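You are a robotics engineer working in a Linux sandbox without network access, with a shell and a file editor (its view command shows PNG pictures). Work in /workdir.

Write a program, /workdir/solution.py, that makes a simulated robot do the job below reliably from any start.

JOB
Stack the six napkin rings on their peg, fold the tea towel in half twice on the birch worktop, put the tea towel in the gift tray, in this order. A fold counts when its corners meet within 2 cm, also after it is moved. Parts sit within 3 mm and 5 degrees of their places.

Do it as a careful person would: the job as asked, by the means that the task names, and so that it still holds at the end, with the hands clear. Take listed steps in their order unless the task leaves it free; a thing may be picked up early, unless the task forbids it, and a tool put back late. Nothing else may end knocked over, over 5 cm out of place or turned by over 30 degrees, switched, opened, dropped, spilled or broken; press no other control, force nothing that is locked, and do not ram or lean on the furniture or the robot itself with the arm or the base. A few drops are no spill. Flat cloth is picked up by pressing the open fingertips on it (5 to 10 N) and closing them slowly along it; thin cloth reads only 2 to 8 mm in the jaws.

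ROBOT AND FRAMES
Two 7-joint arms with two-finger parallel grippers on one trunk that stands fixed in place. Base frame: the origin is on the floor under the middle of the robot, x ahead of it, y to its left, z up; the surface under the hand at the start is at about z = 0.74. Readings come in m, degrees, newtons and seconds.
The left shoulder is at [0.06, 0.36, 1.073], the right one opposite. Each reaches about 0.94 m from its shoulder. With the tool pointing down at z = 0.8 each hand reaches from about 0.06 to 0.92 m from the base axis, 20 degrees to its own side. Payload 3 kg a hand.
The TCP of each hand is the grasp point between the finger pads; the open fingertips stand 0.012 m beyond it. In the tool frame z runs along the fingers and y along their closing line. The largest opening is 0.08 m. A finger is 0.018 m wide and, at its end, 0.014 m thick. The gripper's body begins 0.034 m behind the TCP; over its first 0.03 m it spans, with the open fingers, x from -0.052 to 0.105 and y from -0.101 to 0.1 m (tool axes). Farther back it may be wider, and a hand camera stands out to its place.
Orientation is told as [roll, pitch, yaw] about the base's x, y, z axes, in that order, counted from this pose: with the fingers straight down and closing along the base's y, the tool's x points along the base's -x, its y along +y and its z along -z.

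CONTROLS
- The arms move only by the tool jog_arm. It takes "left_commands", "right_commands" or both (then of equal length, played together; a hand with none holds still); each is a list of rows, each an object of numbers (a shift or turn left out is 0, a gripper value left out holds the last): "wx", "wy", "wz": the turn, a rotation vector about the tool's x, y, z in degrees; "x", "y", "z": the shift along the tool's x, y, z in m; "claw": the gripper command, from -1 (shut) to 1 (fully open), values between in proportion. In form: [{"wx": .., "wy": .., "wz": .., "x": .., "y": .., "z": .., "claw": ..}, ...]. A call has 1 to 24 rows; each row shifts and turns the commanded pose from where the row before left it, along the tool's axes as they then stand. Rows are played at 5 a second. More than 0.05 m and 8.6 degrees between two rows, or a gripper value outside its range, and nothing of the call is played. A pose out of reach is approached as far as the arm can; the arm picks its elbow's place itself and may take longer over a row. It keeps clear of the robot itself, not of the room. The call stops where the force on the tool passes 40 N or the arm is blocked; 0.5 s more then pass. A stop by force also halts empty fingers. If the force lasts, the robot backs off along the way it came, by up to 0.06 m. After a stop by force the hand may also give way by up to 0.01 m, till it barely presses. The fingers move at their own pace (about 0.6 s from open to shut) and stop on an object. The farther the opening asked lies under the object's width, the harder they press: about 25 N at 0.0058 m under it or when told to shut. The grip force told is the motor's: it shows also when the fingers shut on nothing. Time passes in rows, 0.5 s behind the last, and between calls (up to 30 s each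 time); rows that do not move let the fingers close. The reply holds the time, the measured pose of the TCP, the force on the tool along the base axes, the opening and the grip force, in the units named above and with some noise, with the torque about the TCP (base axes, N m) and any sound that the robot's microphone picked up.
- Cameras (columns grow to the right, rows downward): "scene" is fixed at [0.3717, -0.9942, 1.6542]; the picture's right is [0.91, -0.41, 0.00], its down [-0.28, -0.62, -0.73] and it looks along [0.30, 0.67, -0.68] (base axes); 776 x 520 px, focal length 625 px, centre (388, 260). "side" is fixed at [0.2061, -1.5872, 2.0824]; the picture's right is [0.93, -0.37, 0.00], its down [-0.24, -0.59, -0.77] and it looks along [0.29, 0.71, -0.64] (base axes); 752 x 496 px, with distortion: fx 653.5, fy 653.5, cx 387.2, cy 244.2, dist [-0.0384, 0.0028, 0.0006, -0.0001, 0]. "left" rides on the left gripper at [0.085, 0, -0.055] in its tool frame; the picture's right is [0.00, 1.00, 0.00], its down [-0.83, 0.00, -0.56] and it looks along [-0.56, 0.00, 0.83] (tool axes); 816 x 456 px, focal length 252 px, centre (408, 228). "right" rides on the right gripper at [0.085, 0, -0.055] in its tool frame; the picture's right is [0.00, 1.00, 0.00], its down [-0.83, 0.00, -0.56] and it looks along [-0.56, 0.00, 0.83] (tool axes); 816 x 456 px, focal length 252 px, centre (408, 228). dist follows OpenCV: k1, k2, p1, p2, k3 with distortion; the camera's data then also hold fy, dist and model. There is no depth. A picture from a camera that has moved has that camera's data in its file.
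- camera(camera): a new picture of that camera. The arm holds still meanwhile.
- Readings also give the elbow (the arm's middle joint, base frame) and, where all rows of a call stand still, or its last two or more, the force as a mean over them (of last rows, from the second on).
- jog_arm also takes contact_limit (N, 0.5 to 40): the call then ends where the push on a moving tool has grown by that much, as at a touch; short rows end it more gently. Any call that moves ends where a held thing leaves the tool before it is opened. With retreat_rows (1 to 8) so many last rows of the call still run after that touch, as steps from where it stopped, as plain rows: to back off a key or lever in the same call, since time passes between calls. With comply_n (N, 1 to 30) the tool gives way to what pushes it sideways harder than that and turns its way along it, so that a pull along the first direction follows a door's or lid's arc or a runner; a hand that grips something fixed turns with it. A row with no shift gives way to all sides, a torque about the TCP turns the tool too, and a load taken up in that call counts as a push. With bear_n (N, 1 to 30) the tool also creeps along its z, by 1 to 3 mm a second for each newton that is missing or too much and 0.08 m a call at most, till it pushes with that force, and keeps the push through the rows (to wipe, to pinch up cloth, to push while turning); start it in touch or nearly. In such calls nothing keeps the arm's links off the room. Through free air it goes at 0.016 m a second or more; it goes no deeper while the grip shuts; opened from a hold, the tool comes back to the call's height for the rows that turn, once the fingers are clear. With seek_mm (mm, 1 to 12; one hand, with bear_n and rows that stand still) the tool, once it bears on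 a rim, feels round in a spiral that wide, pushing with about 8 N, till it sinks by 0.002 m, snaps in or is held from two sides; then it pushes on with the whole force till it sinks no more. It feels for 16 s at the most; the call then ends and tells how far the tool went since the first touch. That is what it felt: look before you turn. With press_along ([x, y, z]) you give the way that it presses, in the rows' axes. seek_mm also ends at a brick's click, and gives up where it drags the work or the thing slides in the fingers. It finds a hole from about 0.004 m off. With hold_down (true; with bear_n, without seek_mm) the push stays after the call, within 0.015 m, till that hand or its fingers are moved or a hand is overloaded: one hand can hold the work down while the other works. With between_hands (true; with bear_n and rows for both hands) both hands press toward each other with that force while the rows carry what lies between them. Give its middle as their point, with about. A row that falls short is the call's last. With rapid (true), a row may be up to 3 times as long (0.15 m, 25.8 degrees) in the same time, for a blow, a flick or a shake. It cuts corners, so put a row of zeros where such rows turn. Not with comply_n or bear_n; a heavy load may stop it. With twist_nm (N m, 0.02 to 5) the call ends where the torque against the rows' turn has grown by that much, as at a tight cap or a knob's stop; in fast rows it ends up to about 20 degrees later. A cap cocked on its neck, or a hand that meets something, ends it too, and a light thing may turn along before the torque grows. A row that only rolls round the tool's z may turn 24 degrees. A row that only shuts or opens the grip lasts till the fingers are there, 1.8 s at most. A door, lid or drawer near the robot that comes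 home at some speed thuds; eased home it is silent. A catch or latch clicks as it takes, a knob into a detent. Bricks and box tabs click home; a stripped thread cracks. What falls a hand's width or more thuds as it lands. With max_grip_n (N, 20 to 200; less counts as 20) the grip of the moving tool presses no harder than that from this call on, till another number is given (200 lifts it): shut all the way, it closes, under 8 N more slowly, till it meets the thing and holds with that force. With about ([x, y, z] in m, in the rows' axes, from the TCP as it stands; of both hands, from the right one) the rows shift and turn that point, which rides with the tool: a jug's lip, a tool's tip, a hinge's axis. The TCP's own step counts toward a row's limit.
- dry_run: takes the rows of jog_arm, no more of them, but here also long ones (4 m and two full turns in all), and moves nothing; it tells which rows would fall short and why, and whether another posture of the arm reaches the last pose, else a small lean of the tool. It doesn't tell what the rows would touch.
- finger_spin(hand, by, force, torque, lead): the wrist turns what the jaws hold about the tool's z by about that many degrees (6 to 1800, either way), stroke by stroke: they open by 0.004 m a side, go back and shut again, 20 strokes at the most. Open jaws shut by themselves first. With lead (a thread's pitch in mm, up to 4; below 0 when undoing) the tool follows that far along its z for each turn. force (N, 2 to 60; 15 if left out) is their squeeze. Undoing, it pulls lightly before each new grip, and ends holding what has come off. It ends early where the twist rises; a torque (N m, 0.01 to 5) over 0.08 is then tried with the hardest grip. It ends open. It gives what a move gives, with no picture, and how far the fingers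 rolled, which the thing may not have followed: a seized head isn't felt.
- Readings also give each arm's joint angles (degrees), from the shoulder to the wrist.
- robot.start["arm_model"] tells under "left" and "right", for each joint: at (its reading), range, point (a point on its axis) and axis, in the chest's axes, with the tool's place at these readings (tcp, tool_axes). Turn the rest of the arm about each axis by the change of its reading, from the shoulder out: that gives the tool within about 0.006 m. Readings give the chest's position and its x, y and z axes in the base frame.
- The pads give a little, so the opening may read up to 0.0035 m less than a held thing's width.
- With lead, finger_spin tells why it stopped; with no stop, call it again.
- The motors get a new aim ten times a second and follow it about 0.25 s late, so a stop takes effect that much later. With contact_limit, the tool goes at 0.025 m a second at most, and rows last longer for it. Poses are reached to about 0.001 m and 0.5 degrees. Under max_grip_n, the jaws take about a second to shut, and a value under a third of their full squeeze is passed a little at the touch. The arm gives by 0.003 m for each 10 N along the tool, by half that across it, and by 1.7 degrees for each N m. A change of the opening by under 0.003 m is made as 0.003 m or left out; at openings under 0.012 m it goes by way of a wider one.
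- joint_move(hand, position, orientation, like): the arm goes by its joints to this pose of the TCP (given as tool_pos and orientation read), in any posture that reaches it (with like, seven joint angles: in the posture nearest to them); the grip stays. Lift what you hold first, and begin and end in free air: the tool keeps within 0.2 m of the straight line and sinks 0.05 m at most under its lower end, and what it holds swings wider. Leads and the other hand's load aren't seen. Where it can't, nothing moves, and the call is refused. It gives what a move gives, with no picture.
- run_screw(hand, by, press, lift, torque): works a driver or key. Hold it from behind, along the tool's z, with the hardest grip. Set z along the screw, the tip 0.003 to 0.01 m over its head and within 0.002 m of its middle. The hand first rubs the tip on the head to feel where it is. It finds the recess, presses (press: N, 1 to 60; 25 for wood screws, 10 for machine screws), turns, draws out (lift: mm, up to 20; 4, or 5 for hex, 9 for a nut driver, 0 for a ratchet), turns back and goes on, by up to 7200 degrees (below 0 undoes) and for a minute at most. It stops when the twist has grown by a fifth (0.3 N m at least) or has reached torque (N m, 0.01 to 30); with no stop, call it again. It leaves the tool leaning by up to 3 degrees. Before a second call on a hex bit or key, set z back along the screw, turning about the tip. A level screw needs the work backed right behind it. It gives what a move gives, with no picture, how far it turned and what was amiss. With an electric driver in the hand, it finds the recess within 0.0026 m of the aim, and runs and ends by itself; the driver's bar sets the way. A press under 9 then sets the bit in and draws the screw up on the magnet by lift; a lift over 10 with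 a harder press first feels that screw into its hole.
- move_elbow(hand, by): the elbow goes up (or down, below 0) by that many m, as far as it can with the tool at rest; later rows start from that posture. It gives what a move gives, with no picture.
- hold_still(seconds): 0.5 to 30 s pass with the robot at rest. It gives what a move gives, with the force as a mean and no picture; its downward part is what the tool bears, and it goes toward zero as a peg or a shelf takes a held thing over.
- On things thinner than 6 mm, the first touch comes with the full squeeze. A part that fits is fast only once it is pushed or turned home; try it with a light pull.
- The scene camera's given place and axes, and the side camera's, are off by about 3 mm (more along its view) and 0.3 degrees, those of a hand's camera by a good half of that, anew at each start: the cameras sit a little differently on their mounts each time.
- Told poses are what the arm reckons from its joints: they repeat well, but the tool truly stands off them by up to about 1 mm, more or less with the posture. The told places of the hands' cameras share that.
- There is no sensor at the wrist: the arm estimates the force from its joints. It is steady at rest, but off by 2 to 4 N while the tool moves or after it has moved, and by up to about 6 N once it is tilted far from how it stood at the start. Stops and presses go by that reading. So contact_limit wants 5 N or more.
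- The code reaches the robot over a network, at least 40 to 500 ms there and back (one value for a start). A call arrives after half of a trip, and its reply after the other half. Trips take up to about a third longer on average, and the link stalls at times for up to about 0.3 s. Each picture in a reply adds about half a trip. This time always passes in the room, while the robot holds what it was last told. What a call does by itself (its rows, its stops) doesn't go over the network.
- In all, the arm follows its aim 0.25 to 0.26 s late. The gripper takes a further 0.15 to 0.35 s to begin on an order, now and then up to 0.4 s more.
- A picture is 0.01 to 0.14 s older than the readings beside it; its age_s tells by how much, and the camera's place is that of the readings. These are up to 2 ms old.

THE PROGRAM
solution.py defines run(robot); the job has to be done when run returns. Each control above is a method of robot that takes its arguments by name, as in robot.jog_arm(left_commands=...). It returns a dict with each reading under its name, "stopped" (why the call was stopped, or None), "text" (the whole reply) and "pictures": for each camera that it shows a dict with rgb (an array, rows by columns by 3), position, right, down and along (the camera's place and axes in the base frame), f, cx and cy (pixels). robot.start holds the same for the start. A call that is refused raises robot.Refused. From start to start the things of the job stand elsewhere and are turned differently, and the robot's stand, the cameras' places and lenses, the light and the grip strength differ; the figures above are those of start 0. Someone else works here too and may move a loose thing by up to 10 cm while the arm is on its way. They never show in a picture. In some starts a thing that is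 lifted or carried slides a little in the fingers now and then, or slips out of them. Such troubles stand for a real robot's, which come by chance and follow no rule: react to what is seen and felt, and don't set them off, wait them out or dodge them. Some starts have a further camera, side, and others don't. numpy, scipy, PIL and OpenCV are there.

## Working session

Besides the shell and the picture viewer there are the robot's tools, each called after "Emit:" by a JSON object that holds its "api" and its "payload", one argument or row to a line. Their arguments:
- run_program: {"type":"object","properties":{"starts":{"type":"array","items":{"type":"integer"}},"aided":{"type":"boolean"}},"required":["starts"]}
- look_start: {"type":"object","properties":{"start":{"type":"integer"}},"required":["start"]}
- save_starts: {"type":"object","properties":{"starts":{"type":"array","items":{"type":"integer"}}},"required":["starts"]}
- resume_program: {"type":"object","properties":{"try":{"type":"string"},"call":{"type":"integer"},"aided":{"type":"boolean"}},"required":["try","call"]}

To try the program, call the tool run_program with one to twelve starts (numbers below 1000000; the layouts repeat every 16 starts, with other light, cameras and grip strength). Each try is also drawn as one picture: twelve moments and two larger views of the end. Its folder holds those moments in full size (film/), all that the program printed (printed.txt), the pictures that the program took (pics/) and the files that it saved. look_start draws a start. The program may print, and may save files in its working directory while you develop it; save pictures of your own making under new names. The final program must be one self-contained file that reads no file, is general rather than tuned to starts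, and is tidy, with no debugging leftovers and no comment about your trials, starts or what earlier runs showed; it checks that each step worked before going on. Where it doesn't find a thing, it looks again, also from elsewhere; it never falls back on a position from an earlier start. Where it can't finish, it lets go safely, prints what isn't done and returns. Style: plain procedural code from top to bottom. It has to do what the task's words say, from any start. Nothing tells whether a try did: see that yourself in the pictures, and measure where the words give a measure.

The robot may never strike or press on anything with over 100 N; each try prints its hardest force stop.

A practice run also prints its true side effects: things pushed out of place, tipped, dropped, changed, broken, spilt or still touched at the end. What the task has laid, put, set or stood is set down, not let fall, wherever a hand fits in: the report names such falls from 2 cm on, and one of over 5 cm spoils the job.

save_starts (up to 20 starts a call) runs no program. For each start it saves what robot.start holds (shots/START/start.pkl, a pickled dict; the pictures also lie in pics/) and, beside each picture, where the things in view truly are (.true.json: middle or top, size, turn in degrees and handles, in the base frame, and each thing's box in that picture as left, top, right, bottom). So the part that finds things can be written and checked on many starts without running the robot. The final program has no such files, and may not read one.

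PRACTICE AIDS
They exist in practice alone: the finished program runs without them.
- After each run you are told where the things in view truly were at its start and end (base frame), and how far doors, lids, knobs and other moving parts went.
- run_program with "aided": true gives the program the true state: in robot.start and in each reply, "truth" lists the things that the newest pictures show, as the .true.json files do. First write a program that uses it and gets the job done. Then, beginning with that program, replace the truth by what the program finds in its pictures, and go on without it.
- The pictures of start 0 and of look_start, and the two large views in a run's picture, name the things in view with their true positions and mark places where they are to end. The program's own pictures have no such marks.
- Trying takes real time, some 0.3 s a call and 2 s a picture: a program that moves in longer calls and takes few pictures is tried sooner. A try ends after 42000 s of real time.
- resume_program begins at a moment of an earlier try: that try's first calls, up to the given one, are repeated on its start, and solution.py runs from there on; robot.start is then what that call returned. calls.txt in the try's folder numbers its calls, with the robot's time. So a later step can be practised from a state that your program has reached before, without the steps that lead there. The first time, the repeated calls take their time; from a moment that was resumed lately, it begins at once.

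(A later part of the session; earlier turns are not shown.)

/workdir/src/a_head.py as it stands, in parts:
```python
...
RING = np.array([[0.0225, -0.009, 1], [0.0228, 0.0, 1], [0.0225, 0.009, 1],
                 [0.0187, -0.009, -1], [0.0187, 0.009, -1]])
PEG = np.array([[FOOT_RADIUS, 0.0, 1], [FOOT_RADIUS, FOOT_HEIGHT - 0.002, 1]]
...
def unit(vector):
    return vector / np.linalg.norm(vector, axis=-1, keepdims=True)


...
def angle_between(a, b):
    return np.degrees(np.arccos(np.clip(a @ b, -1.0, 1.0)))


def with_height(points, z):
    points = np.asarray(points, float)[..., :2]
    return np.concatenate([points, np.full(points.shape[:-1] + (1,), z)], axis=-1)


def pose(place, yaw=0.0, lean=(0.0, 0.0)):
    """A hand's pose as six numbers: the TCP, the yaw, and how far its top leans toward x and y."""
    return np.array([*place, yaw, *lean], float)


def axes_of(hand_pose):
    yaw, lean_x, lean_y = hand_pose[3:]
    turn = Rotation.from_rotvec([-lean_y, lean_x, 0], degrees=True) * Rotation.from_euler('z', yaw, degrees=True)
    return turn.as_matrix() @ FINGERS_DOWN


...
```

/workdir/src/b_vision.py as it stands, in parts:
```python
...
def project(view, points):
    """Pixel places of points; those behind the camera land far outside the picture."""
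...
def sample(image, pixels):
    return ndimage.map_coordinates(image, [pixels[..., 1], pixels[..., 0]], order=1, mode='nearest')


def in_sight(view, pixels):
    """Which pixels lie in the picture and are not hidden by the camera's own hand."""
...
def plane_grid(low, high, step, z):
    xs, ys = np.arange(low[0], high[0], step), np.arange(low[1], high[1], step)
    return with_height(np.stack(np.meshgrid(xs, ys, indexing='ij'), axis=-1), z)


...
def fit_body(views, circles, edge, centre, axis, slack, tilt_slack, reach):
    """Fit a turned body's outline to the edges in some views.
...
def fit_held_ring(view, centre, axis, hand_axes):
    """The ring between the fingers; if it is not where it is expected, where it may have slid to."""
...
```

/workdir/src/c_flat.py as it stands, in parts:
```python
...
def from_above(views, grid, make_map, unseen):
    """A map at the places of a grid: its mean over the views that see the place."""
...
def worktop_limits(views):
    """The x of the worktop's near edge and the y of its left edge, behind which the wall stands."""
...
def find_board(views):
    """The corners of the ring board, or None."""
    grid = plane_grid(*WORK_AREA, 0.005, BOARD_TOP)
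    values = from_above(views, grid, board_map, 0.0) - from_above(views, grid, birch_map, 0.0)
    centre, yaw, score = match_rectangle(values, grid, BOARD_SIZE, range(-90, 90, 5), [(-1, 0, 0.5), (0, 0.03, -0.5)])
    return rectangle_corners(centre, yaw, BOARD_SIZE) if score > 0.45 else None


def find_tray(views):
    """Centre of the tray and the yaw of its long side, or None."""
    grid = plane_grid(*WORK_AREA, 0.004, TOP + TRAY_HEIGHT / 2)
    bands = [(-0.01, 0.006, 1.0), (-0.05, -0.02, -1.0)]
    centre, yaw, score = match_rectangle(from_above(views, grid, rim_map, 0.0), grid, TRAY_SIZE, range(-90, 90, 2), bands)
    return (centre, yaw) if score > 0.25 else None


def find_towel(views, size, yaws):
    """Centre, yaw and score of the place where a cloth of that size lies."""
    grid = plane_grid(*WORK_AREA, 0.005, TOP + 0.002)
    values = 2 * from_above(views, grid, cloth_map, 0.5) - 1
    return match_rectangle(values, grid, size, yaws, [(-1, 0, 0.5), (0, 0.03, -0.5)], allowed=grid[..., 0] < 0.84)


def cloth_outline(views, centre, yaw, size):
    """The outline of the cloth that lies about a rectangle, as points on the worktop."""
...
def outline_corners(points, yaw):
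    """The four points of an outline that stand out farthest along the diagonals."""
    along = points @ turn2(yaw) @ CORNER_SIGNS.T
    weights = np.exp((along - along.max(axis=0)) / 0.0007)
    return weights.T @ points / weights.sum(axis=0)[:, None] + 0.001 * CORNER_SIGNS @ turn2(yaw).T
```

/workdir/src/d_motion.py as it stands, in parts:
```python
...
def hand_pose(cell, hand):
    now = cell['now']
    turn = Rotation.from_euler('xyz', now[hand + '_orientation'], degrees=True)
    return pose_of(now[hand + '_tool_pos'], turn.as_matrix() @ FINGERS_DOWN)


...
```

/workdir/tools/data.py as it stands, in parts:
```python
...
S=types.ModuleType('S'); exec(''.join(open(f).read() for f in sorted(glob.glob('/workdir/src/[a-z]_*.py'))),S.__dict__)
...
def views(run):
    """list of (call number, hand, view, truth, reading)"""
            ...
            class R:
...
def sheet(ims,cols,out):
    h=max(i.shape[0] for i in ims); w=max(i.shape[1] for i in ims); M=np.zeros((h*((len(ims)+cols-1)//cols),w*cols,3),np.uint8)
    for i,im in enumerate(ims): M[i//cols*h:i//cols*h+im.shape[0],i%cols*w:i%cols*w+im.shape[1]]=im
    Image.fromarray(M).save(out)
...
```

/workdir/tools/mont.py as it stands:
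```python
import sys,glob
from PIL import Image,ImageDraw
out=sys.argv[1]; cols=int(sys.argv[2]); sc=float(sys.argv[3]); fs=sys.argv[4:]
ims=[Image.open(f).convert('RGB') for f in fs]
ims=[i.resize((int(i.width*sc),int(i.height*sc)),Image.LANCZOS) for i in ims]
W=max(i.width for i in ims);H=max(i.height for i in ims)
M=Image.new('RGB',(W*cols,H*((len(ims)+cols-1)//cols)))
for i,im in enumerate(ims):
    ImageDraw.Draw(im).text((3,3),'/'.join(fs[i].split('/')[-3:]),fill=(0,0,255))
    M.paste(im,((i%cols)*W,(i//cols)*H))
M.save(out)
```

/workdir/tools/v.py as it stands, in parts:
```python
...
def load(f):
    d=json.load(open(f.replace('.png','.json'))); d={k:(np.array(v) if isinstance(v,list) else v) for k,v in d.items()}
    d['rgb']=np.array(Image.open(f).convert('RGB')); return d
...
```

Emit:
{"api": "run_program", "payload": {
  "starts": [32,33,34,35,36,37,38,39],
  "aided": true
}}

```text
start 32: the program ran to its end; ended at 14 s after 11 calls; force stops 0; side effects: none; picture: runs/018_start32/film.png
truly, at the start (base frame, m): napkin ring middle [0.39, 0.337, 0.757], turned 148.0 degrees; napkin ring middle [0.395, 0.437, 0.754], turned 158.0 degrees; napkin ring middle [0.504, 0.313, 0.758], turned -130.0 degrees; napkin ring middle [0.493, 0.432, 0.758], turned 113.0 degrees; napkin ring middle [0.608, 0.269, 0.757], turned 7.0 degrees; napkin ring middle [0.564, 0.432, 0.758], turned -92.0 degrees; tea towel middle [0.677, 0.07, 0.741], its own corners [[0.897, 0.261, 0.741], [0.569, 0.334, 0.75], [0.465, -0.113, 0.741], [0.792, -0.187, 0.741]], 100% lying open; birch worktop top [0.748, -0.01, 0.74], turned -90.0 degrees; gift tray top [0.568, -0.409, 0.744], turned -91.0 degrees; ring board middle [0.553, 0.355, 0.744],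 turned -90.0 degrees; wooden peg middle [0.67, 0.355, 0.818], turned -90.0 degrees; gift tray middle [0.568, -0.409, 0.752], turned -91.0 degrees
truly, at the end (base frame, m): napkin ring middle [0.39, 0.337, 0.757], turned 148.0 degrees; napkin ring middle [0.395, 0.437, 0.754], turned 158.0 degrees; napkin ring middle [0.504, 0.313, 0.758], turned -130.0 degrees; napkin ring middle [0.493, 0.432, 0.758], turned 113.0 degrees; napkin ring middle [0.608, 0.269, 0.757], turned 7.0 degrees; napkin ring middle [0.564, 0.432, 0.758], turned -92.0 degrees; tea towel middle [0.677, 0.07, 0.741], its own corners [[0.897, 0.261, 0.741], [0.569, 0.334, 0.75], [0.465, -0.113, 0.741], [0.792, -0.187, 0.741]], 100% lying open; birch worktop top [0.748, -0.01, 0.74], turned -90.0 degrees; gift tray top [0.568, -0.409, 0.744], turned -91.0 degrees; wooden peg middle [0.67, 0.355, 0.818], turned -90.0 degrees; ring board middle [0.553, 0.355, 0.744], turned -90.0 degrees

start 33: the program ran to its end; ended at 9 s after 6 calls; force stops 0; side effects: none; picture: runs/018_start33/film.png
truly, at the start (base frame, m): napkin ring middle [0.289, 0.271, 0.757], turned -130.0 degrees; napkin ring middle [0.307, 0.39, 0.755], turned 133.0 degrees; napkin ring middle [0.438, 0.257, 0.758], turned 174.0 degrees; napkin ring middle [0.404, 0.347, 0.758], turned -60.0 degrees; napkin ring middle [0.511, 0.219, 0.756], turned -48.0 degrees; napkin ring middle [0.57, 0.392, 0.756], turned 92.0 degrees; tea towel middle [0.688, 0.034, 0.742], its own corners [[0.859, 0.268, 0.741], [0.526, 0.261, 0.768], [0.522, -0.19, 0.741], [0.851, -0.191, 0.757]], 100% lying open; birch worktop top [0.648, -0.06, 0.74], turned -90.0 degrees; gift tray top [0.48, -0.49, 0.744], turned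 -101.0 degrees; wooden peg middle [0.57, 0.305, 0.818], turned -90.0 degrees; ring board middle [0.453, 0.305, 0.744], turned -90.0 degrees; card leaflet middle [0.942, -0.06, 0.873], turned -90.0 degrees
truly, at the end (base frame, m): napkin ring middle [0.289, 0.271, 0.757], turned -130.0 degrees; napkin ring middle [0.307, 0.39, 0.755], turned 133.0 degrees; napkin ring middle [0.438, 0.257, 0.758], turned 174.0 degrees; napkin ring middle [0.404, 0.347, 0.758], turned -60.0 degrees; napkin ring middle [0.511, 0.219, 0.756], turned -48.0 degrees; napkin ring middle [0.57, 0.392, 0.756], turned 92.0 degrees; tea towel middle [0.688, 0.034, 0.742], its own corners [[0.859, 0.268, 0.741], [0.526, 0.261, 0.768], [0.522, -0.19, 0.741], [0.851, -0.191, 0.757]], 100% lying open; birch worktop top [0.648, -0.06, 0.74], turned -90.0 degrees; gift tray top [0.48, -0.49, 0.744], turned -101.0 degrees; wooden peg middle [0.57, 0.305, 0.818], turned -90.0 degrees; ring board middle [0.453, 0.305, 0.744], turned -90.0 degrees; gift tray middle [0.48, -0.49, 0.752], turned -101.0 degrees
tion.py", line 871, in <lambda>
    _run = lambda robot: exp(new_cell(robot))
                         ~~~^^^^^^^^^^^^^^^^^
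  File "solution.py", line 880, in exp
    travel(cell, {'right': [pose((0.55, -0.06, 1.08))], 'left': [SURVEY_POSES[0]]})
    ~~~~~~^^^^^^^^^^^^^^^^^^^^^^^^^^^^^^^^^^^^^^^^^^^^^^^^^^^^^^^^^^^^^^^^^^^^^^^^^
  File "solution.py", line 529, in travel
    raise GiveUp('a hand cannot get to its place (%s)' % cell['now']['stopped'])
<run_path>.GiveUp: a hand cannot get to its place (stopped in row 2 (left hand): the arm was blocked; the commanded pose is now the measured one)

start 34: the program ran to its end; ended at 10 s after 6 calls; force stops 0; side effects: none; picture: runs/018_start34/film.png
truly, at the start (base frame, m): napkin ring middle [0.29, 0.265, 0.757], turned 12.0 degrees; napkin ring middle [0.484, 0.213, 0.756], turned -96.0 degrees; napkin ring middle [0.41, 0.219, 0.757], turned 134.0 degrees; napkin ring middle [0.358, 0.365, 0.758], turned -51.0 degrees; napkin ring middle [0.546, 0.211, 0.755], turned 87.0 degrees; napkin ring middle [0.484, 0.363, 0.758], turned -107.0 degrees; tea towel middle [0.603, 0.044, 0.742], its own corners [[0.751, 0.294, 0.741], [0.417, 0.26, 0.75], [0.458, -0.196, 0.741], [0.793, -0.165, 0.741]], 100% lying open; birch worktop top [0.648, -0.06, 0.74], turned -90.0 degrees; gift tray top [0.512, -0.494, 0.744], turned -91.0 degrees; wooden peg middle [0.57, 0.303, 0.819], turned -90.0 degrees; ring board middle [0.453, 0.305, 0.744], turned -90.0 degrees
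truly, at the end (base frame, m): napkin ring middle [0.29, 0.265, 0.757], turned 12.0 degrees; napkin ring middle [0.484, 0.213, 0.756], turned -96.0 degrees; napkin ring middle [0.41, 0.219, 0.757], turned 134.0 degrees; napkin ring middle [0.358, 0.365, 0.758], turned -51.0 degrees; napkin ring middle [0.546, 0.211, 0.755], turned 87.0 degrees; napkin ring middle [0.484, 0.363, 0.758], turned -107.0 degrees; tea towel middle [0.603, 0.044, 0.742], its own corners [[0.751, 0.294, 0.741], [0.417, 0.26, 0.75], [0.458, -0.196, 0.741], [0.793, -0.165, 0.741]], 100% lying open; birch worktop top [0.648, -0.06, 0.74], turned -90.0 degrees; gift tray top [0.512, -0.494, 0.744], turned -91.0 degrees; wooden peg middle [0.57, 0.303, 0.819], turned -90.0 degrees; ring board middle [0.453, 0.305, 0.744], turned -90.0 degrees; gift tray middle [0.512, -0.494, 0.752], turned -91.0 degrees

    _run = lambda robot: exp(new_cell(robot))
                         ~~~^^^^^^^^^^^^^^^^^
  File "solution.py", line 880, in exp
    travel(cell, {'right': [pose((0.55, -0.06, 1.08))], 'left': [SURVEY_POSES[0]]})
    ~~~~~~^^^^^^^^^^^^^^^^^^^^^^^^^^^^^^^^^^^^^^^^^^^^^^^^^^^^^^^^^^^^^^^^^^^^^^^^^
  File "solution.py", line 529, in travel
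    raise GiveUp('a hand cannot get to its place (%s)' % cell['now']['stopped'])
<run_path>.GiveUp: a hand cannot get to its place (stopped in row 2 (left hand): the arm was blocked (forearm on something outside); the commanded pose is now the measured one)

start 35: the program ran to its end; ended at 15 s after 12 calls; force stops 0; side effects: none; picture: runs/018_start35/film.png
truly, at the start (base frame, m): napkin ring middle [0.427, 0.313, 0.758], turned 89.0 degrees; napkin ring middle [0.413, 0.426, 0.758], turned -155.0 degrees; napkin ring middle [0.504, 0.313, 0.758], turned -130.0 degrees; napkin ring middle [0.504, 0.397, 0.758], turned -60.0 degrees; napkin ring middle [0.576, 0.329, 0.759], turned 26.0 degrees; napkin ring middle [0.621, 0.438, 0.757], turned -83.0 degrees; tea towel middle [0.707, 0.111, 0.742], its own corners [[0.919, 0.31, 0.741], [0.589, 0.371, 0.75], [0.501, -0.08, 0.741], [0.832, -0.143, 0.741]], 100% lying open; birch worktop top [0.748, -0.01, 0.74], turned -90.0 degrees; gift tray top [0.612, -0.445, 0.744], turned -95.0 degrees; wooden peg middle [0.636, 0.339, 0.82], turned -84.0 degrees; ring board middle [0.553, 0.355, 0.744], turned -90.0 degrees; gift tray middle [0.612, -0.445, 0.752], turned -95.0 degrees
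truly, at the end (base frame, m): napkin ring middle [0.427, 0.313, 0.758], turned 89.0 degrees; napkin ring middle [0.413, 0.426, 0.758], turned -155.0 degrees; napkin ring middle [0.504, 0.313, 0.758], turned -130.0 degrees; napkin ring middle [0.504, 0.397, 0.758], turned -60.0 degrees; napkin ring middle [0.576, 0.329, 0.759], turned 26.0 degrees; napkin ring middle [0.621, 0.438, 0.757], turned -83.0 degrees; tea towel middle [0.707, 0.111, 0.742], its own corners [[0.919, 0.31, 0.741], [0.589, 0.371, 0.75], [0.501, -0.08, 0.741], [0.832, -0.143, 0.741]], 100% lying open; birch worktop top [0.748, -0.01, 0.74], turned -90.0 degrees; gift tray top [0.612, -0.445, 0.744], turned -95.0 degrees; wooden peg middle [0.636, 0.339, 0.82], turned -84.0 degrees; ring board middle [0.553, 0.355, 0.744], turned -90.0 degrees

start 36: the program ran to its end; ended at 13 s after 11 calls; force stops 0; side effects: none; picture: runs/018_start36/film.png
truly, at the start (base frame, m): napkin ring middle [0.356, 0.382, 0.758], turned 85.0 degrees; napkin ring middle [0.375, 0.461, 0.758], turned -79.0 degrees; napkin ring middle [0.453, 0.389, 0.758], turned 52.0 degrees; napkin ring middle [0.452, 0.468, 0.758], turned 40.0 degrees; napkin ring middle [0.519, 0.308, 0.755], turned -48.0 degrees; napkin ring middle [0.389, 0.31, 0.754], turned -151.0 degrees; tea towel middle [0.645, 0.144, 0.742], its own corners [[0.82, 0.377, 0.741], [0.484, 0.38, 0.75], [0.475, -0.079, 0.741], [0.811, -0.084, 0.741]], 100% lying open; birch worktop top [0.698, 0.04, 0.74], turned -90.0 degrees; gift tray top [0.581, -0.399, 0.744], turned -83.0 degrees; wooden peg middle [0.619, 0.398, 0.819], turned -94.0 degrees; ring board middle [0.503, 0.405, 0.744], turned -90.0 degrees
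truly, at the end (base frame, m): napkin ring middle [0.356, 0.382, 0.758], turned 85.0 degrees; napkin ring middle [0.375, 0.461, 0.758], turned -79.0 degrees; napkin ring middle [0.453, 0.389, 0.758], turned 52.0 degrees; napkin ring middle [0.452, 0.468, 0.758], turned 40.0 degrees; napkin ring middle [0.519, 0.308, 0.755], turned -48.0 degrees; napkin ring middle [0.389, 0.31, 0.754], turned -151.0 degrees; tea towel middle [0.645, 0.144, 0.742], its own corners [[0.82, 0.377, 0.741], [0.484, 0.38, 0.75], [0.475, -0.079, 0.741], [0.811, -0.084, 0.741]], 100% lying open; birch worktop top [0.698, 0.04, 0.74], turned -90.0 degrees; gift tray top [0.581, -0.399, 0.744], turned -83.0 degrees; wooden peg middle [0.619, 0.398, 0.819], turned -94.0 degrees; ring board middle [0.503, 0.405, 0.744], turned -90.0 degrees

start 37: the program ran to its end; ended at 19 s after 11 calls; force stops 0; side effects: none; picture: runs/018_start37/film.png
truly, at the start (base frame, m): napkin ring middle [0.326, 0.313, 0.758], turned 90.0 degrees; napkin ring middle [0.313, 0.424, 0.758], turned 114.0 degrees; napkin ring middle [0.404, 0.313, 0.758], turned -130.0 degrees; napkin ring middle [0.56, 0.266, 0.757], turned 59.0 degrees; napkin ring middle [0.474, 0.351, 0.758], turned -86.0 degrees; napkin ring middle [0.511, 0.448, 0.754], turned 43.0 degrees; tea towel middle [0.587, 0.049, 0.741], its own corners [[0.771, 0.275, 0.741], [0.434, 0.289, 0.754], [0.41, -0.168, 0.741], [0.745, -0.185, 0.741]], 100% lying open; birch worktop top [0.648, -0.01, 0.74], turned -90.0 degrees; gift tray top [0.46, -0.387, 0.744], turned -91.0 degrees; wooden peg middle [0.57, 0.355, 0.818], turned -90.0 degrees; ring board middle [0.453, 0.355, 0.744], turned -90.0 degrees
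truly, at the end (base frame, m): napkin ring middle [0.326, 0.313, 0.758], turned 90.0 degrees; napkin ring middle [0.313, 0.424, 0.758], turned 114.0 degrees; napkin ring middle [0.404, 0.313, 0.758], turned -130.0 degrees; napkin ring middle [0.56, 0.266, 0.757], turned 59.0 degrees; napkin ring middle [0.474, 0.351, 0.758], turned -86.0 degrees; napkin ring middle [0.511, 0.448, 0.754], turned 43.0 degrees; tea towel middle [0.587, 0.049, 0.741], its own corners [[0.771, 0.275, 0.741], [0.434, 0.289, 0.754], [0.41, -0.168, 0.741], [0.745, -0.185, 0.741]], 100% lying open; birch worktop top [0.648, -0.01, 0.74], turned -90.0 degrees; gift tray top [0.46, -0.387, 0.744], turned -91.0 degrees; wooden peg middle [0.57, 0.355, 0.818], turned -90.0 degrees; ring board middle [0.453, 0.355, 0.744], turned -90.0 degrees

start 38: the program ran to its end; ended at 12 s after 11 calls; force stops 0; side effects: none; picture: runs/018_start38/film.png
truly, at the start (base frame, m): napkin ring middle [0.326, 0.388, 0.758], turned 89.0 degrees; napkin ring middle [0.305, 0.479, 0.758], turned -91.0 degrees; napkin ring middle [0.404, 0.413, 0.758], turned -130.0 degrees; napkin ring middle [0.374, 0.515, 0.758], turned 131.0 degrees; napkin ring middle [0.517, 0.366, 0.756], turned 34.0 degrees; napkin ring middle [0.457, 0.527, 0.758], turned -139.0 degrees; tea towel middle [0.563, 0.186, 0.742], its own corners [[0.786, 0.374, 0.741], [0.46, 0.452, 0.75], [0.348, 0.006, 0.741], [0.675, -0.074, 0.741]], 100% lying open; birch worktop top [0.648, 0.09, 0.74], turned -90.0 degrees; gift tray top [0.474, -0.325, 0.744], turned -83.0 degrees; wooden peg middle [0.57, 0.455, 0.818], turned -90.0 degrees; ring board middle [0.453, 0.455, 0.744], turned -90.0 degrees;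 gift tray middle [0.474, -0.325, 0.752], turned -83.0 degrees
truly, at the end (base frame, m): napkin ring middle [0.326, 0.388, 0.758], turned 89.0 degrees; napkin ring middle [0.305, 0.479, 0.758], turned -91.0 degrees; napkin ring middle [0.404, 0.413, 0.758], turned -130.0 degrees; napkin ring middle [0.374, 0.515, 0.758], turned 131.0 degrees; napkin ring middle [0.517, 0.366, 0.756], turned 34.0 degrees; napkin ring middle [0.457, 0.527, 0.758], turned -139.0 degrees; tea towel middle [0.563, 0.186, 0.742], its own corners [[0.786, 0.374, 0.741], [0.46, 0.452, 0.75], [0.348, 0.006, 0.741], [0.675, -0.074, 0.741]], 100% lying open; birch worktop top [0.648, 0.09, 0.74], turned -90.0 degrees; gift tray top [0.474, -0.325, 0.744], turned -83.0 degrees; wooden peg middle [0.57, 0.455, 0.818], turned -90.0 degrees; ring board middle [0.453, 0.455, 0.744], turned -90.0 degrees; gift tray middle [0.474, -0.325, 0.752], turned -83.0 degrees

start 39: the program ran to its end; ended at 9 s after 6 calls; force stops 0; side effects: none; picture: runs/018_start39/film.png
truly, at the start (base frame, m): napkin ring middle [0.359, 0.253, 0.758], turned -152.0 degrees; napkin ring middle [0.354, 0.367, 0.758], turned 29.0 degrees; napkin ring middle [0.454, 0.263, 0.758], turned -130.0 degrees; napkin ring middle [0.454, 0.347, 0.758], turned -61.0 degrees; napkin ring middle [0.579, 0.218, 0.757], turned -15.0 degrees; napkin ring middle [0.598, 0.392, 0.756], turned -46.0 degrees; tea towel middle [0.646, 0.064, 0.742], its own corners [[0.816, 0.3, 0.741], [0.48, 0.297, 0.75], [0.481, -0.163, 0.741], [0.817, -0.161, 0.741]], 100% lying open; birch worktop top [0.698, -0.06, 0.74], turned -90.0 degrees; gift tray top [0.504, -0.473, 0.744], turned -101.0 degrees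; wooden peg middle [0.614, 0.282, 0.82], turned -97.0 degrees; ring board middle [0.503, 0.305, 0.744], turned -90.0 degrees; card leaflet middle [0.992, -0.06, 0.873], turned -90.0 degrees
truly, at the end (base frame, m): napkin ring middle [0.359, 0.253, 0.758], turned -152.0 degrees; napkin ring middle [0.354, 0.367, 0.758], turned 29.0 degrees; napkin ring middle [0.454, 0.263, 0.758], turned -130.0 degrees; napkin ring middle [0.454, 0.347, 0.758], turned -61.0 degrees; napkin ring middle [0.579, 0.218, 0.757], turned -15.0 degrees; napkin ring middle [0.598, 0.392, 0.756], turned -46.0 degrees; tea towel middle [0.646, 0.064, 0.742], its own corners [[0.816, 0.3, 0.741], [0.48, 0.297, 0.75], [0.481, -0.163, 0.741], [0.817, -0.161, 0.741]], 100% lying open; birch worktop top [0.698, -0.06, 0.74], turned -90.0 degrees; gift tray top [0.504, -0.473, 0.744], turned -101.0 degrees; wooden peg middle [0.614, 0.282, 0.82], turned -97.0 degrees; ring board middle [0.503, 0.305, 0.744], turned -90.0 degrees; gift tray middle [0.504, -0.473, 0.752], turned -101.0 degrees

    _run = lambda robot: exp(new_cell(robot))
                         ~~~^^^^^^^^^^^^^^^^^
  File "solution.py", line 880, in exp
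    travel(cell, {'right': [pose((0.55, -0.06, 1.08))], 'left': [SURVEY_POSES[0]]})
    ~~~~~~^^^^^^^^^^^^^^^^^^^^^^^^^^^^^^^^^^^^^^^^^^^^^^^^^^^^^^^^^^^^^^^^^^^^^^^^^
  File "solution.py", line 529, in travel
    raise GiveUp('a hand cannot get to its place (%s)' % cell['now']['stopped'])
<run_path>.GiveUp: a hand cannot get to its place (stopped in row 2 (left hand): the arm was blocked (forearm on something outside); the commanded pose is now the measured one)
```

```bash
cd /workdir; for s in 32 33 34 39; do echo $s; cut -c1-260 runs/018_start$s/dbg.txt | grep -v '^ \|Trace\|^$'; done; python3 tools/mont.py view/a.png 2 1 $(ls runs/018_start34/film/*.png | tail -1)  $(ls runs/018_start32/film/*.png | sed -n 8p)
```

```text
32
[4 t=6] jm [0.5297, 0.3007, 1.0002] [0.1, 0.1, 0.1] [0.1061, 0.389, 1.395] [48.3, -9.6, -40.7, 138.1, -8.3, 49.6, 13.5] None
[5 t=9] [-0.0311, 0.4781, 1.3639] [33.1, -37.7, -36.6, 157.8, -23.1, 64.3, 16.1]
[8 t=12] [0.2138, 0.2971, 1.354] [43.2, 18.7, -46.4, 111.7, 16.1, 56.7, -10.9]
[10 t=14] [0.1121, 0.3769, 1.3949] [57.1, -8.9, -39.7, 125.3, -6.4, 61.8, 20.8]
[11 t=14] end, real time 27.913411617279053
33
[4 t=5] jm [0.5298, 0.3, 1.0] [0.1, 0.0, 0.1] [0.106, 0.389, 1.3949] [48.7, -9.6, -41.1, 138.2, -8.4, 49.4, 13.7] None
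[5 t=7] STOP jog_arm {} stopped in row 5 (left hand): the arm was blocked (forearm on something outside); the commanded pose is now the measured one [0.4763, 0.3297, 0.9997] [1.2, 0.6, -0.4] [0.4867, -0.2476, 1.0797] [-0.4, -0.9, -0.6]
[6 t=9] STOP jog_arm {} stopped in row 2 (left hand): the arm was blocked; the commanded pose is now the measured one [0.4727, 0.3305, 0.9993] [0.4, -0.4, 0.2] [0.488, -0.2464, 1.0812] [0.9, -0.3, 0.6]
<run_path>.GiveUp: a hand cannot get to its place (stopped in row 2 (left hand): the arm was blocked; the commanded pose is now the measured one)
[6 t=9] end, real time 16.049246072769165
34
[4 t=6] jm [0.5303, 0.3002, 1.0] [0.2, -0.1, 0.0] [0.1061, 0.3881, 1.3951] [47.9, -9.5, -40.3, 138.2, -8.3, 49.3, 13.5] None
[5 t=7] STOP jog_arm {} stopped in row 5 (left hand): the arm was blocked (forearm on something outside); the commanded pose is now the measured one [0.4733, 0.3306, 1.0005] [0.8, -0.1, 1.0] [0.4894, -0.242, 1.0795] [0.6, 0.0, 0.3]
[6 t=10] STOP jog_arm {} stopped in row 2 (left hand): the arm was blocked (forearm on something outside); the commanded pose is now the measured one [0.4684, 0.3333, 0.9975] [0.8, 0.0, 1.5] [0.4917, -0.2364, 1.0797] [0.2, 0.6, 0.0]
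<run_path>.GiveUp: a hand cannot get to its place (stopped in row 2 (left hand): the arm was blocked (forearm on something outside); the commanded pose is now the measured one)
[6 t=10] end, real time 13.952760696411133
39
[4 t=5] jm [0.5297, 0.2997, 0.9995] [0.1, 0.1, 0.1] [0.1068, 0.3889, 1.395] [48.8, -9.5, -41.1, 138.2, -8.4, 49.5, 13.7] None
[5 t=7] STOP jog_arm {} stopped in row 5 (left hand): the arm was blocked (forearm on something outside); the commanded pose is now the measured one [0.4766, 0.3294, 0.9999] [-0.8, 0.1, 1.2] [0.487, -0.2506, 1.0804] [0.5, 0.3, 1.5]
[6 t=9] STOP jog_arm {} stopped in row 2 (left hand): the arm was blocked (forearm on something outside); the commanded pose is now the measured one [0.4719, 0.3321, 0.9977] [0.1, 0.4, 0.2] [0.4889, -0.2433, 1.0804] [0.5, 0.9, 0.8]
<run_path>.GiveUp: a hand cannot get to its place (stopped in row 2 (left hand): the arm was blocked (forearm on something outside); the commanded pose is now the measured one)
[6 t=9] end, real time 17.051962852478027
```

View /workdir/view/a.png

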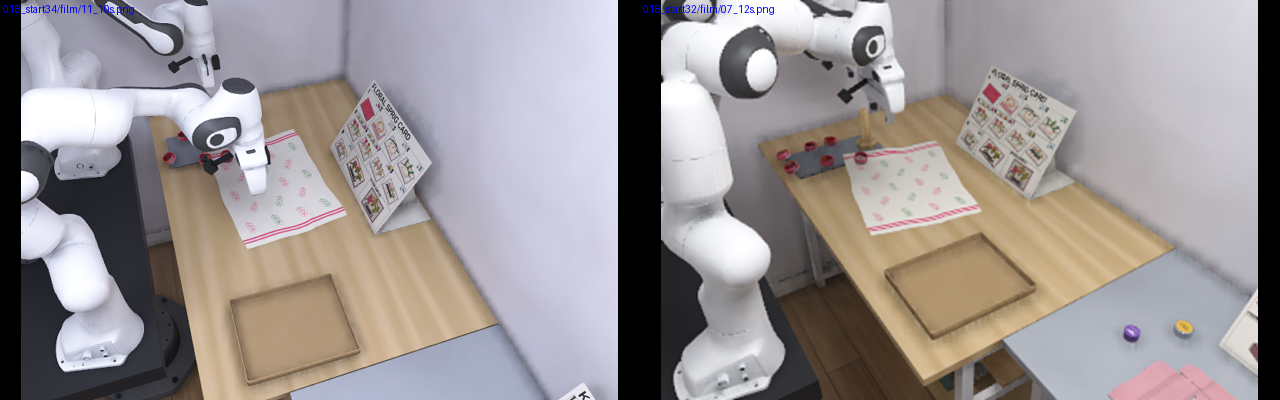

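```bash
cd /workdir && cat > tools/ik.py <<'E'
from data import *
from scipy.optimize import least_squares
from scipy.spatial.transform import Rotation as R
st=pickle.load(open('shots/0/start.pkl','rb'))
def fk(q,h='left'):
    M=st['arm_model'][h]; T=np.eye(4); E=None
    for i in range(7):
        if i==3: E=(T@[*M['point'][3],1])[:3]
        A=np.eye(4); A[:3,:3]=R.from_rotvec(np.array(M['axis'][i])*(q[i]-M['at'][i]),degrees=True).as_matrix(); p=np.array(M['point'][i]); A[:3,3]=p-A[:3,:3]@p; T=T@A
    c=np.array([0,0,1.073]); return (T@[*M['tcp'],1])[:3]+c,T[:3,:3]@np.array(M['tool_axes']).T,E+c
def ik(p,ey,q0,h='left'):
    def f(q):
        t,A,E=fk(q,h); return [*(t-p[:3]),*R.from_matrix(A.T@S.axes_of(p)).as_rotvec(),*( [E[1]-ey] if ey is not None else [q[2]/100])]
    r=least_squares(f,q0); return np.round(r.x),fk(r.x,h)[2],r.cost
if __name__=='__main__':
  for s in range(32):
    z=pickle.load(open(f'shots/{s}/start.pkl','rb')); print(np.round(z['chest position'],3),np.round(z['left_tool_pos'],2),np.round(z['left_elbow'],2),np.round(z['left_joint angles']),np.round(z['right_tool_pos'],2),np.round(z['right_joint angles'])[:3]) if s<16 else 0
  p=S.pose((.66,.3,1.0))
  for ey in (None,.25,.2,.15): print(ey,ik(p,ey,[30,20,-20,110,0,50,0]))
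  print(ik(S.pose((.66,-.3,1.0)),None,[0,20,0,110,0,50,0],'right'))
E
python3 tools/ik.py
```

```text
[-0.    -0.     1.073] [0.42 0.32 1.13] [-0.05  0.36  1.38] [  4. -34.   3. 143.   2.  71.   5.] [ 0.66 -0.1   1.11] [19. 17.  5.]
[-0.    -0.     1.073] [0.58 0.34 1.08] [0.12 0.36 1.39] [  3.  -5.  -0. 123.  -0.  62.   2.] [ 0.64 -0.13  1.13] [17. 12.  5.]
[-0.    -0.     1.073] [0.61 0.31 1.12] [0.14 0.35 1.39] [  5.  -1.  -0. 112.   0.  69.   5.] [ 0.51 -0.13  1.1 ] [21. -8.  6.]
[-0.     0.     1.073] [0.51 0.34 1.07] [0.05 0.36 1.4 ] [  1. -17.   1. 137.   0.  60.   2.] [ 0.41 -0.04  1.07] [ 37. -12.   6.]
[ 0.    -0.     1.073] [0.39 0.39 1.04] [-0.06  0.34  1.37] [ -8. -38.   2. 158.   2.  59.  -7.] [ 0.58 -0.01  1.08] [29. 14.  5.]
[-0.    -0.     1.073] [0.46 0.38 1.1 ] [-0.01  0.36  1.39] [  0. -27.  -3. 142.  -1.  66.  -2.] [ 0.67 -0.03  1.08] [24. 27.  5.]
[0.    0.    1.073] [0.37 0.46 1.09] [-0.09  0.32  1.36] [-15. -42.  -2. 153.  -2.  69. -16.] [ 0.41 -0.03  1.06] [ 37. -11.   6.]
[-0.    -0.     1.073] [0.51 0.37 1.09] [0.05 0.36 1.4 ] [  0. -17.  -1. 135.  -0.  62.  -0.] [ 0.58 -0.19  1.1 ] [14. -1.  4.]
[0.    0.    1.073] [0.4  0.5  1.08] [-0.03  0.32  1.38] [-24. -32.   2. 149.   1.  63. -22.] [0.58 0.03 1.06] [32. 18.  5.]
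[-0.    -0.     1.073] [0.46 0.37 1.13] [-0.02  0.36  1.39] [  1. -29.  -2. 138.  -1.  70.  -0.] [ 0.58 -0.08  1.13] [24.  5.  4.]
[-0.    -0.     1.073] [0.44 0.49 1.04] [0.01 0.34 1.4 ] [-19. -24.   1. 148.   0.  56. -19.] [0.41 0.04 1.09] [44. -4.  5.]
[-0.    -0.     1.073] [0.55 0.33 1.13] [0.07 0.36 1.4 ] [ -1. -13.   4. 124.   1.  69.   3.] [ 0.6  -0.22  1.14] [10.  0.  5.]
[-0.     0.     1.073] [0.33 0.42 1.13] [-0.14  0.34  1.33] [ -7. -52.  -4. 153.  -3.  79.  -9.] [ 0.66 -0.04  1.03] [23. 26.  5.]
[-0.    -0.     1.073] [0.44 0.35 1.11] [-0.04  0.36  1.38] [  2. -32.  -1. 143.   0.  69.   1.] [ 0.41 -0.06  1.11] [ 32. -18.   8.]
[ 0.    -0.     1.073] [0.49 0.26 1.14] [0.02 0.35 1.4 ] [  6. -21.   7. 131.   3.  70.  11.] [ 0.61 -0.23  1.12] [9. 1. 5.]
[-0.    -0.     1.073] [0.49 0.33 1.08] [0.02 0.35 1.4 ] [ -1. -21.   4. 140.   2.  62.   2.] [ 0.55 -0.17  1.07] [17. -3.  5.]
None (array([  6.,  13.,   0., 112.,  -0.,  55.,   6.]), array([0.213 , 0.3447, 1.3611]), np.float64(3.5368412422996937e-14))
0.25 (array([ 60.,  24., -59., 111.,  25.,  59., -11.]), array([0.2067, 0.25  , 1.3432]), np.float64(1.1715125645914441e-15))
0.2 (array([ 69.,  35., -72., 110.,  38.,  64., -19.]), array([0.2065, 0.2   , 1.3171]), np.float64(2.797779982356374e-16))
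0.15 (array([ 73.,  49., -82., 108.,  51.,  73., -26.]), array([0.2102, 0.15  , 1.273 ]), np.float64(7.287572166206547e-21))
(array([  6.,  13.,   0., 112.,   0.,  55.,   6.]), array([ 0.213 , -0.3447,  1.3611]), np.float64(1.994732998639331e-18))
```

```bash
cd /workdir && cat > tools/t7.py <<'E'
from data import *
import os,itertools
if not os.path.exists('/tmp/ringset.pkl'):
    D=[]
    for run in ['016_start1','016_start3','016_start7','016_start10','018_start32','018_start35','018_start36','018_start37','018_start38']:
        for n,h,view,T,r in views(run):
            if h!='left' or not T: continue
            now=S.hand_pose({'now':r},'left'); peg=[t for t in T if t['name']=='wooden peg']
            for t in T:
                if t['name']!='napkin ring': continue
                c=np.array(t['centre']); d=np.linalg.norm(c-view['position']); dt=np.linalg.norm(c-now[:3])
                if peg and np.linalg.norm(c[:2]-peg[0]['centre'][:2])<.03 and dt>.03: continue
                kind='held' if dt<.03 else 'hover' if dt<.085 and r['left_width']<.07 else 'survey' if now[2]>.99 and d<.42 else None
                if kind is None or not S.in_sight(view,S.project(view,c)): continue
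                px=S.project(view,c); k=int(.05*252/((c-view['position'])@view['along']))+25
                u0,v0=max(int(px[0])-k,0),max(int(px[1])-k,0)
                D.append((run,n,kind,c,t['tilt'],view,now))
    print({k:sum(d[2]==k for d in D) for k in('held','hover','survey')})
    pickle.dump(D,open('/tmp/ringset.pkl','wb'))
D=pickle.load(open('/tmp/ringset.pkl','rb'))
def test(RING,edge,tag):
    out=''
    for kind in ('survey','hover','held'):
        E=[];P=[];Q=[]
        for run,n,k,c,tilt,view,now in [d for d in D if d[2]==kind][::2 if kind=='survey' else 1]:
            if kind=='held':
                A=S.axes_of(now); best=None
                # axis: square to the closing line, with the true tilt, nearest to what a free fit gives
                a0=S.fit_held_ring(view,c,S.UP,A)[1]
                cand=[S.unit(np.cos(p)*-A[:,2]+np.sin(p)*A[:,0]) for p in np.radians(np.arange(-70,70,.5))]
                a=min(cand,key=lambda a:abs(S.angle_between(a,S.UP)-tilt)*5+S.angle_between(a,a0))
                f=S.fit_body([view],RING,edge,c,a,(.005,)*3,15,.002); E.append(S.angle_between(f[1],a))
            else:
                if tilt>1: continue
                f=S.fit_body([view],RING,edge,S.with_height(c,.757),S.UP,(.02,.02,.003),25,.003); E.append(S.angle_between(f[1],S.UP))
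            P.append(np.linalg.norm(f[0]-c)*1000); Q.append(f[2])
        out+=' | %s n%d tilt %.1f/%.1f pos %.1f/%.1f q %.2f/%.2f'%(kind,len(E),np.mean(E),np.percentile(E,90),np.mean(P),np.percentile(P,90),np.mean(Q),np.percentile(Q,10))
    print(tag,out,flush=True)
def mk(bo,bi,bore=.0187): return np.array([[0.0225, bo, 1], [0.0228, 0.0, 1], [0.0225, 0.009, 1],[bore, bi, -1], [bore, 0.009, -1]])
def mkedge(clip,wl):
    def e(view,i,o):
        r=np.maximum(np.minimum(S.sample(view['red'],i),clip)-np.minimum(S.sample(view['red'],o),clip),0)/.15
        if wl: r=r+wl*np.clip(S.sample(view['light'],o)-S.sample(view['light'],i),0,.5)/.15
        return r
    return e
if __name__=='__main__':
    for clip,wl in ((.5,0),(.25,0),(.15,0),(.25,.3),(.25,.6)): test(mk(-.009,-.009),mkedge(clip,wl),f'clip {clip} wl {wl}')
    for bo,bi in ((-.006,-.006),(-.004,-.004),(-.007,-.003)): test(mk(bo,bi,.0183),mkedge(.25,0),f'bo {bo} bi {bi}')
E
time python3 tools/t7.py
```

```text
{'held': 38, 'hover': 38, 'survey': 120}
clip 0.5 wl 0  | survey n31 tilt 9.0/11.8 pos 1.9/3.1 q 0.94/0.92 | hover n11 tilt 4.0/5.7 pos 1.2/1.7 q 0.89/0.86 | held n38 tilt 2.7/7.3 pos 2.6/4.0 q 0.89/0.76
clip 0.25 wl 0  | survey n31 tilt 9.1/12.4 pos 2.2/3.2 q 0.74/0.59 | hover n11 tilt 5.3/7.5 pos 3.5/4.5 q 0.76/0.69 | held n38 tilt 3.3/8.3 pos 1.3/2.3 q 0.82/0.69
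clip 0.15 wl 0  | survey n31 tilt 9.0/13.8 pos 3.7/5.0 q 0.28/0.08 | hover n11 tilt 4.9/7.2 pos 2.1/2.5 q 0.29/0.14 | held n38 tilt 3.6/7.8 pos 1.9/2.7 q 0.67/0.35
clip 0.25 wl 0.3  | survey n31 tilt 11.8/17.4 pos 2.3/3.4 q 0.79/0.69 | hover n11 tilt 5.3/7.4 pos 3.6/4.8 q 0.81/0.76 | held n38 tilt 2.7/4.7 pos 1.3/2.3 q 0.90/0.80
clip 0.25 wl 0.6  | survey n31 tilt 14.1/21.3 pos 2.5/3.3 q 0.82/0.75 | hover n11 tilt 7.0/11.0 pos 2.6/4.4 q 0.83/0.78 | held n38 tilt 2.7/5.0 pos 1.8/3.1 q 0.91/0.82
bo -0.006 bi -0.006  | survey n31 tilt 9.1/11.9 pos 2.1/3.3 q 0.68/0.53 | hover n11 tilt 6.4/8.9 pos 4.8/5.9 q 0.75/0.61 | held n38 tilt 4.5/7.5 pos 3.4/6.1 q 0.66/0.52
bo -0.004 bi -0.004  | survey n31 tilt 10.1/12.4 pos 2.5/3.6 q 0.61/0.45 | hover n11 tilt 8.3/10.8 pos 5.3/5.9 q 0.68/0.57 | held n38 tilt 5.2/9.4 pos 4.1/7.1 q 0.54/0.43
bo -0.007 bi -0.003  | survey n31 tilt 11.7/15.9 pos 2.2/3.4 q 0.67/0.55 | hover n11 tilt 7.7/14.2 pos 4.3/5.5 q 0.65/0.60 | held n38 tilt 3.3/7.0 pos 2.0/3.3 q 0.60/0.50
real	0m37.063s
user	0m33.727s
sys	0m3.351s
```

```bash
cd /workdir && cat > tools/t8.py <<'E'
from t7 import *
for clip,wl in ((.4,0),(.7,0),(1.0,0),(.5,.3),(.4,.3)): test(mk(-.009,-.009),mkedge(clip,wl),f'clip {clip} wl {wl}')
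for bo,bi,b in ((-.009,-.009,.0183),(-.011,-.009,.0187),(-.009,-.011,.0187),(-.009,-.009,.0191)): test(mk(bo,bi,b),mkedge(.5,0),f'bo {bo} bi {bi} {b}')
for run,n,k,c,tilt,view,now in [d for d in D if d[2]=='survey' and d[4]<=1][::5]:
    f=S.fit_body([view],S.RING,S.ring_edge,S.with_height(c,.757),S.UP,(.02,.02,.003),25,.003); print(np.round(f[1],2),np.round(S.unit(view['position']-c),2),np.round((f[0]-c)*1000,1))
E
time python3 tools/t8.py
```

```text
clip 0.4 wl 0  | survey n31 tilt 9.2/12.4 pos 1.8/2.8 q 0.90/0.82 | hover n11 tilt 4.1/5.6 pos 1.7/2.2 q 0.85/0.81 | held n38 tilt 2.9/7.6 pos 2.0/3.2 q 0.87/0.70
clip 0.7 wl 0  | survey n31 tilt 6.3/9.5 pos 2.4/3.4 q 0.98/0.93 | hover n11 tilt 4.0/5.7 pos 1.9/2.4 q 0.93/0.90 | held n38 tilt 2.5/6.4 pos 3.1/5.1 q 0.91/0.83
clip 1.0 wl 0  | survey n31 tilt 5.8/8.3 pos 3.0/4.2 q 0.98/0.96 | hover n11 tilt 4.3/7.2 pos 2.3/3.0 q 0.96/0.92 | held n38 tilt 2.6/5.5 pos 3.4/5.1 q 0.92/0.84
clip 0.5 wl 0.3  | survey n31 tilt 9.3/12.5 pos 1.9/3.1 q 0.94/0.89 | hover n11 tilt 4.5/6.2 pos 1.3/1.9 q 0.91/0.88 | held n38 tilt 2.6/6.0 pos 2.7/4.3 q 0.91/0.83
clip 0.4 wl 0.3  | survey n31 tilt 9.6/12.9 pos 1.8/2.8 q 0.92/0.87 | hover n11 tilt 4.4/6.4 pos 1.8/2.3 q 0.86/0.83 | held n38 tilt 2.7/6.5 pos 2.1/3.6 q 0.91/0.82
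bo -0.009 bi -0.009 0.0183  | survey n31 tilt 7.8/10.5 pos 1.9/3.1 q 0.95/0.92 | hover n11 tilt 3.4/5.4 pos 1.2/1.7 q 0.89/0.86 | held n38 tilt 2.6/6.0 pos 2.7/4.2 q 0.89/0.78
bo -0.011 bi -0.009 0.0187  | survey n31 tilt 9.5/12.4 pos 2.3/3.7 q 0.94/0.92 | hover n11 tilt 4.3/5.3 pos 1.7/2.1 q 0.86/0.82 | held n38 tilt 3.0/7.7 pos 4.2/5.9 q 0.86/0.64
bo -0.009 bi -0.011 0.0187  | survey n31 tilt 7.6/10.5 pos 2.0/3.2 q 0.93/0.89 | hover n11 tilt 3.5/6.4 pos 1.4/1.7 q 0.85/0.82 | held n38 tilt 3.0/6.6 pos 3.3/5.7 q 0.84/0.70
bo -0.009 bi -0.009 0.0191  | survey n31 tilt 10.1/13.6 pos 1.9/3.2 q 0.93/0.91 | hover n11 tilt 5.0/6.3 pos 1.2/1.7 q 0.88/0.84 | held n38 tilt 3.0/8.5 pos 2.4/3.8 q 0.88/0.73
[ 0.1  -0.04  0.99] [-0.37  0.34  0.86] [ 1.7 -0.5 -0.5]
[ 0.09 -0.04  1.  ] [-0.54  0.19  0.82] [ 2.2 -0.5 -0.4]
[0.04 0.12 0.99] [-0.19 -0.3   0.94] [ 1.9  1.5 -0.2]
[-0.04 -0.23  0.97] [-0.02  0.12  0.99] [1.4 0.2 0.3]
[0.08 0.04 1.  ] [-0.46 -0.39  0.8 ] [-0.1  0.9 -0.3]
[0.09 0.09 0.99] [-0.52 -0.15  0.84] [ 2.3  0.3 -0.5]
[0.07 0.12 0.99] [-0.19 -0.3   0.94] [2.  1.8 0. ]
[0.01 0.22 0.98] [ 0.09 -0.24  0.97] [-0.3  2.1 -0.7]
[0.06 0.2  0.98] [-0.17 -0.    0.99] [ 1.1  0.5 -0.1]
[0.11 0.16 0.98] [-0.1  -0.17  0.98] [ 0.6 -0.5  0.2]
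[0.14 0.11 0.98] [-0.02 -0.33  0.94] [ 0.7 -0.1  0. ]
[-0.    0.15  0.99] [-0.21 -0.4   0.89] [ 0.   0.3 -0.3]
real	0m27.361s
user	0m26.951s
sys	0m0.592s
```

```bash
cd /workdir && sed -i 's/\[0.0187, -0.009, -1\], \[0.0187, 0.009, -1\]/[0.0182, -0.009, -1], [0.0182, 0.009, -1]/' src/a_head.py && cat > tools/t_flat2.py <<'E'
from data import *
import time
mm=lambda v:np.round(1000*np.asarray(v)).astype(int).tolist()
ims=[]
for run in sys.argv[1:]:
    W=views(run); th={}
    for n,h,v,T,r in W:
        for t in T: th[t['name']+('2' if t['name']=='gift tray' and 'top' not in t else '')]=t
    v=[w[2] for w in W]; wt=th['birch worktop']['top']
    T=S.find_tray([v[1]]); tt=th['gift tray']
    print(run,'tray',None if T is None else (mm(T[0]-tt['top'][:2]),T[1]-tt['yaw']-90),end=' ')
    if len(v)<6: print(); continue
    L=S.worktop_limits([v[0],v[2]]); B=S.find_board([v[0],v[2]]); U=[v[3],v[5]]
    c,yaw,q=S.find_towel(U,S.TOWEL_SIZE,range(-90,90,3)); P=S.cloth_outline(U,c,yaw,S.TOWEL_SIZE); C=S.outline_corners(P,yaw)
    TC=np.array(th['tea towel']['corners'])[:,:2]; e=[mm(k-TC[np.argmin(np.linalg.norm(TC-k,axis=1))]) for k in C]
    print('lim',None if L is None else mm(np.array(L)-[wt[0]-.39,wt[1]+.59]),'board',None if B is None else mm(B.mean(0)-th['ring board']['centre'][:2]),'towel',mm(c-TC.mean(0)),yaw,'q%.2f'%q,e)
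    g=S.plane_grid(*S.WORK_AREA,.004,S.TOP+.002)
    ims+=[np.dstack([S.from_above(U,g,S.cloth_map,.5),S.from_above([v[0],v[2]],g,S.birch_map,0)*.5,S.from_above([v[1]],g,S.rim_map,0)])[::-1,::-1]*255]
sheet([i.astype(np.uint8) for i in ims],3,'view/a.png')
E
python3 tools/t_flat2.py 018_start3{2,3,4,5,6,7,8,9}
```

```text
018_start32 tray ([0, 3], 1.0) lim [-8, 10] board [-13, 5] towel [-1, -4] -15.0 q0.76 [[-1, -1], [1, -2], [2, -2], [4, 4]]
018_start33 tray ([0, 4], 1.0) 
018_start34 tray ([0, 4], -1.0) 
018_start35 tray ([4, 3], 1.0) lim [-8, 10] board [-3, 5] towel [0, -4] -12.0 q0.74 [[1, 0], [3, 1], [0, 2], [-16, 9]]
018_start36 tray ([3, 1], 1.0) lim [-8, 10] board [-8, 5] towel [-2, -3] -3.0 q0.74 [[1, -1], [3, -1], [0, -1], [1, 7]]
018_start37 tray ([-4, 5], 1.0) lim [-8, 10] board [-3, 0] towel [0, -3] -3.0 q0.65 [[0, -2], [2, -2], [-1, -1], [-1, 12]]
018_start38 tray ([2, 3], -1.0) lim [-8, 5] board [-8, 0] towel [-2, -4] -15.0 q0.65 [[66, -21], [-2, -2], [0, -1], [5, 7]]
018_start39 tray ([0, 3], 1.0) 
```

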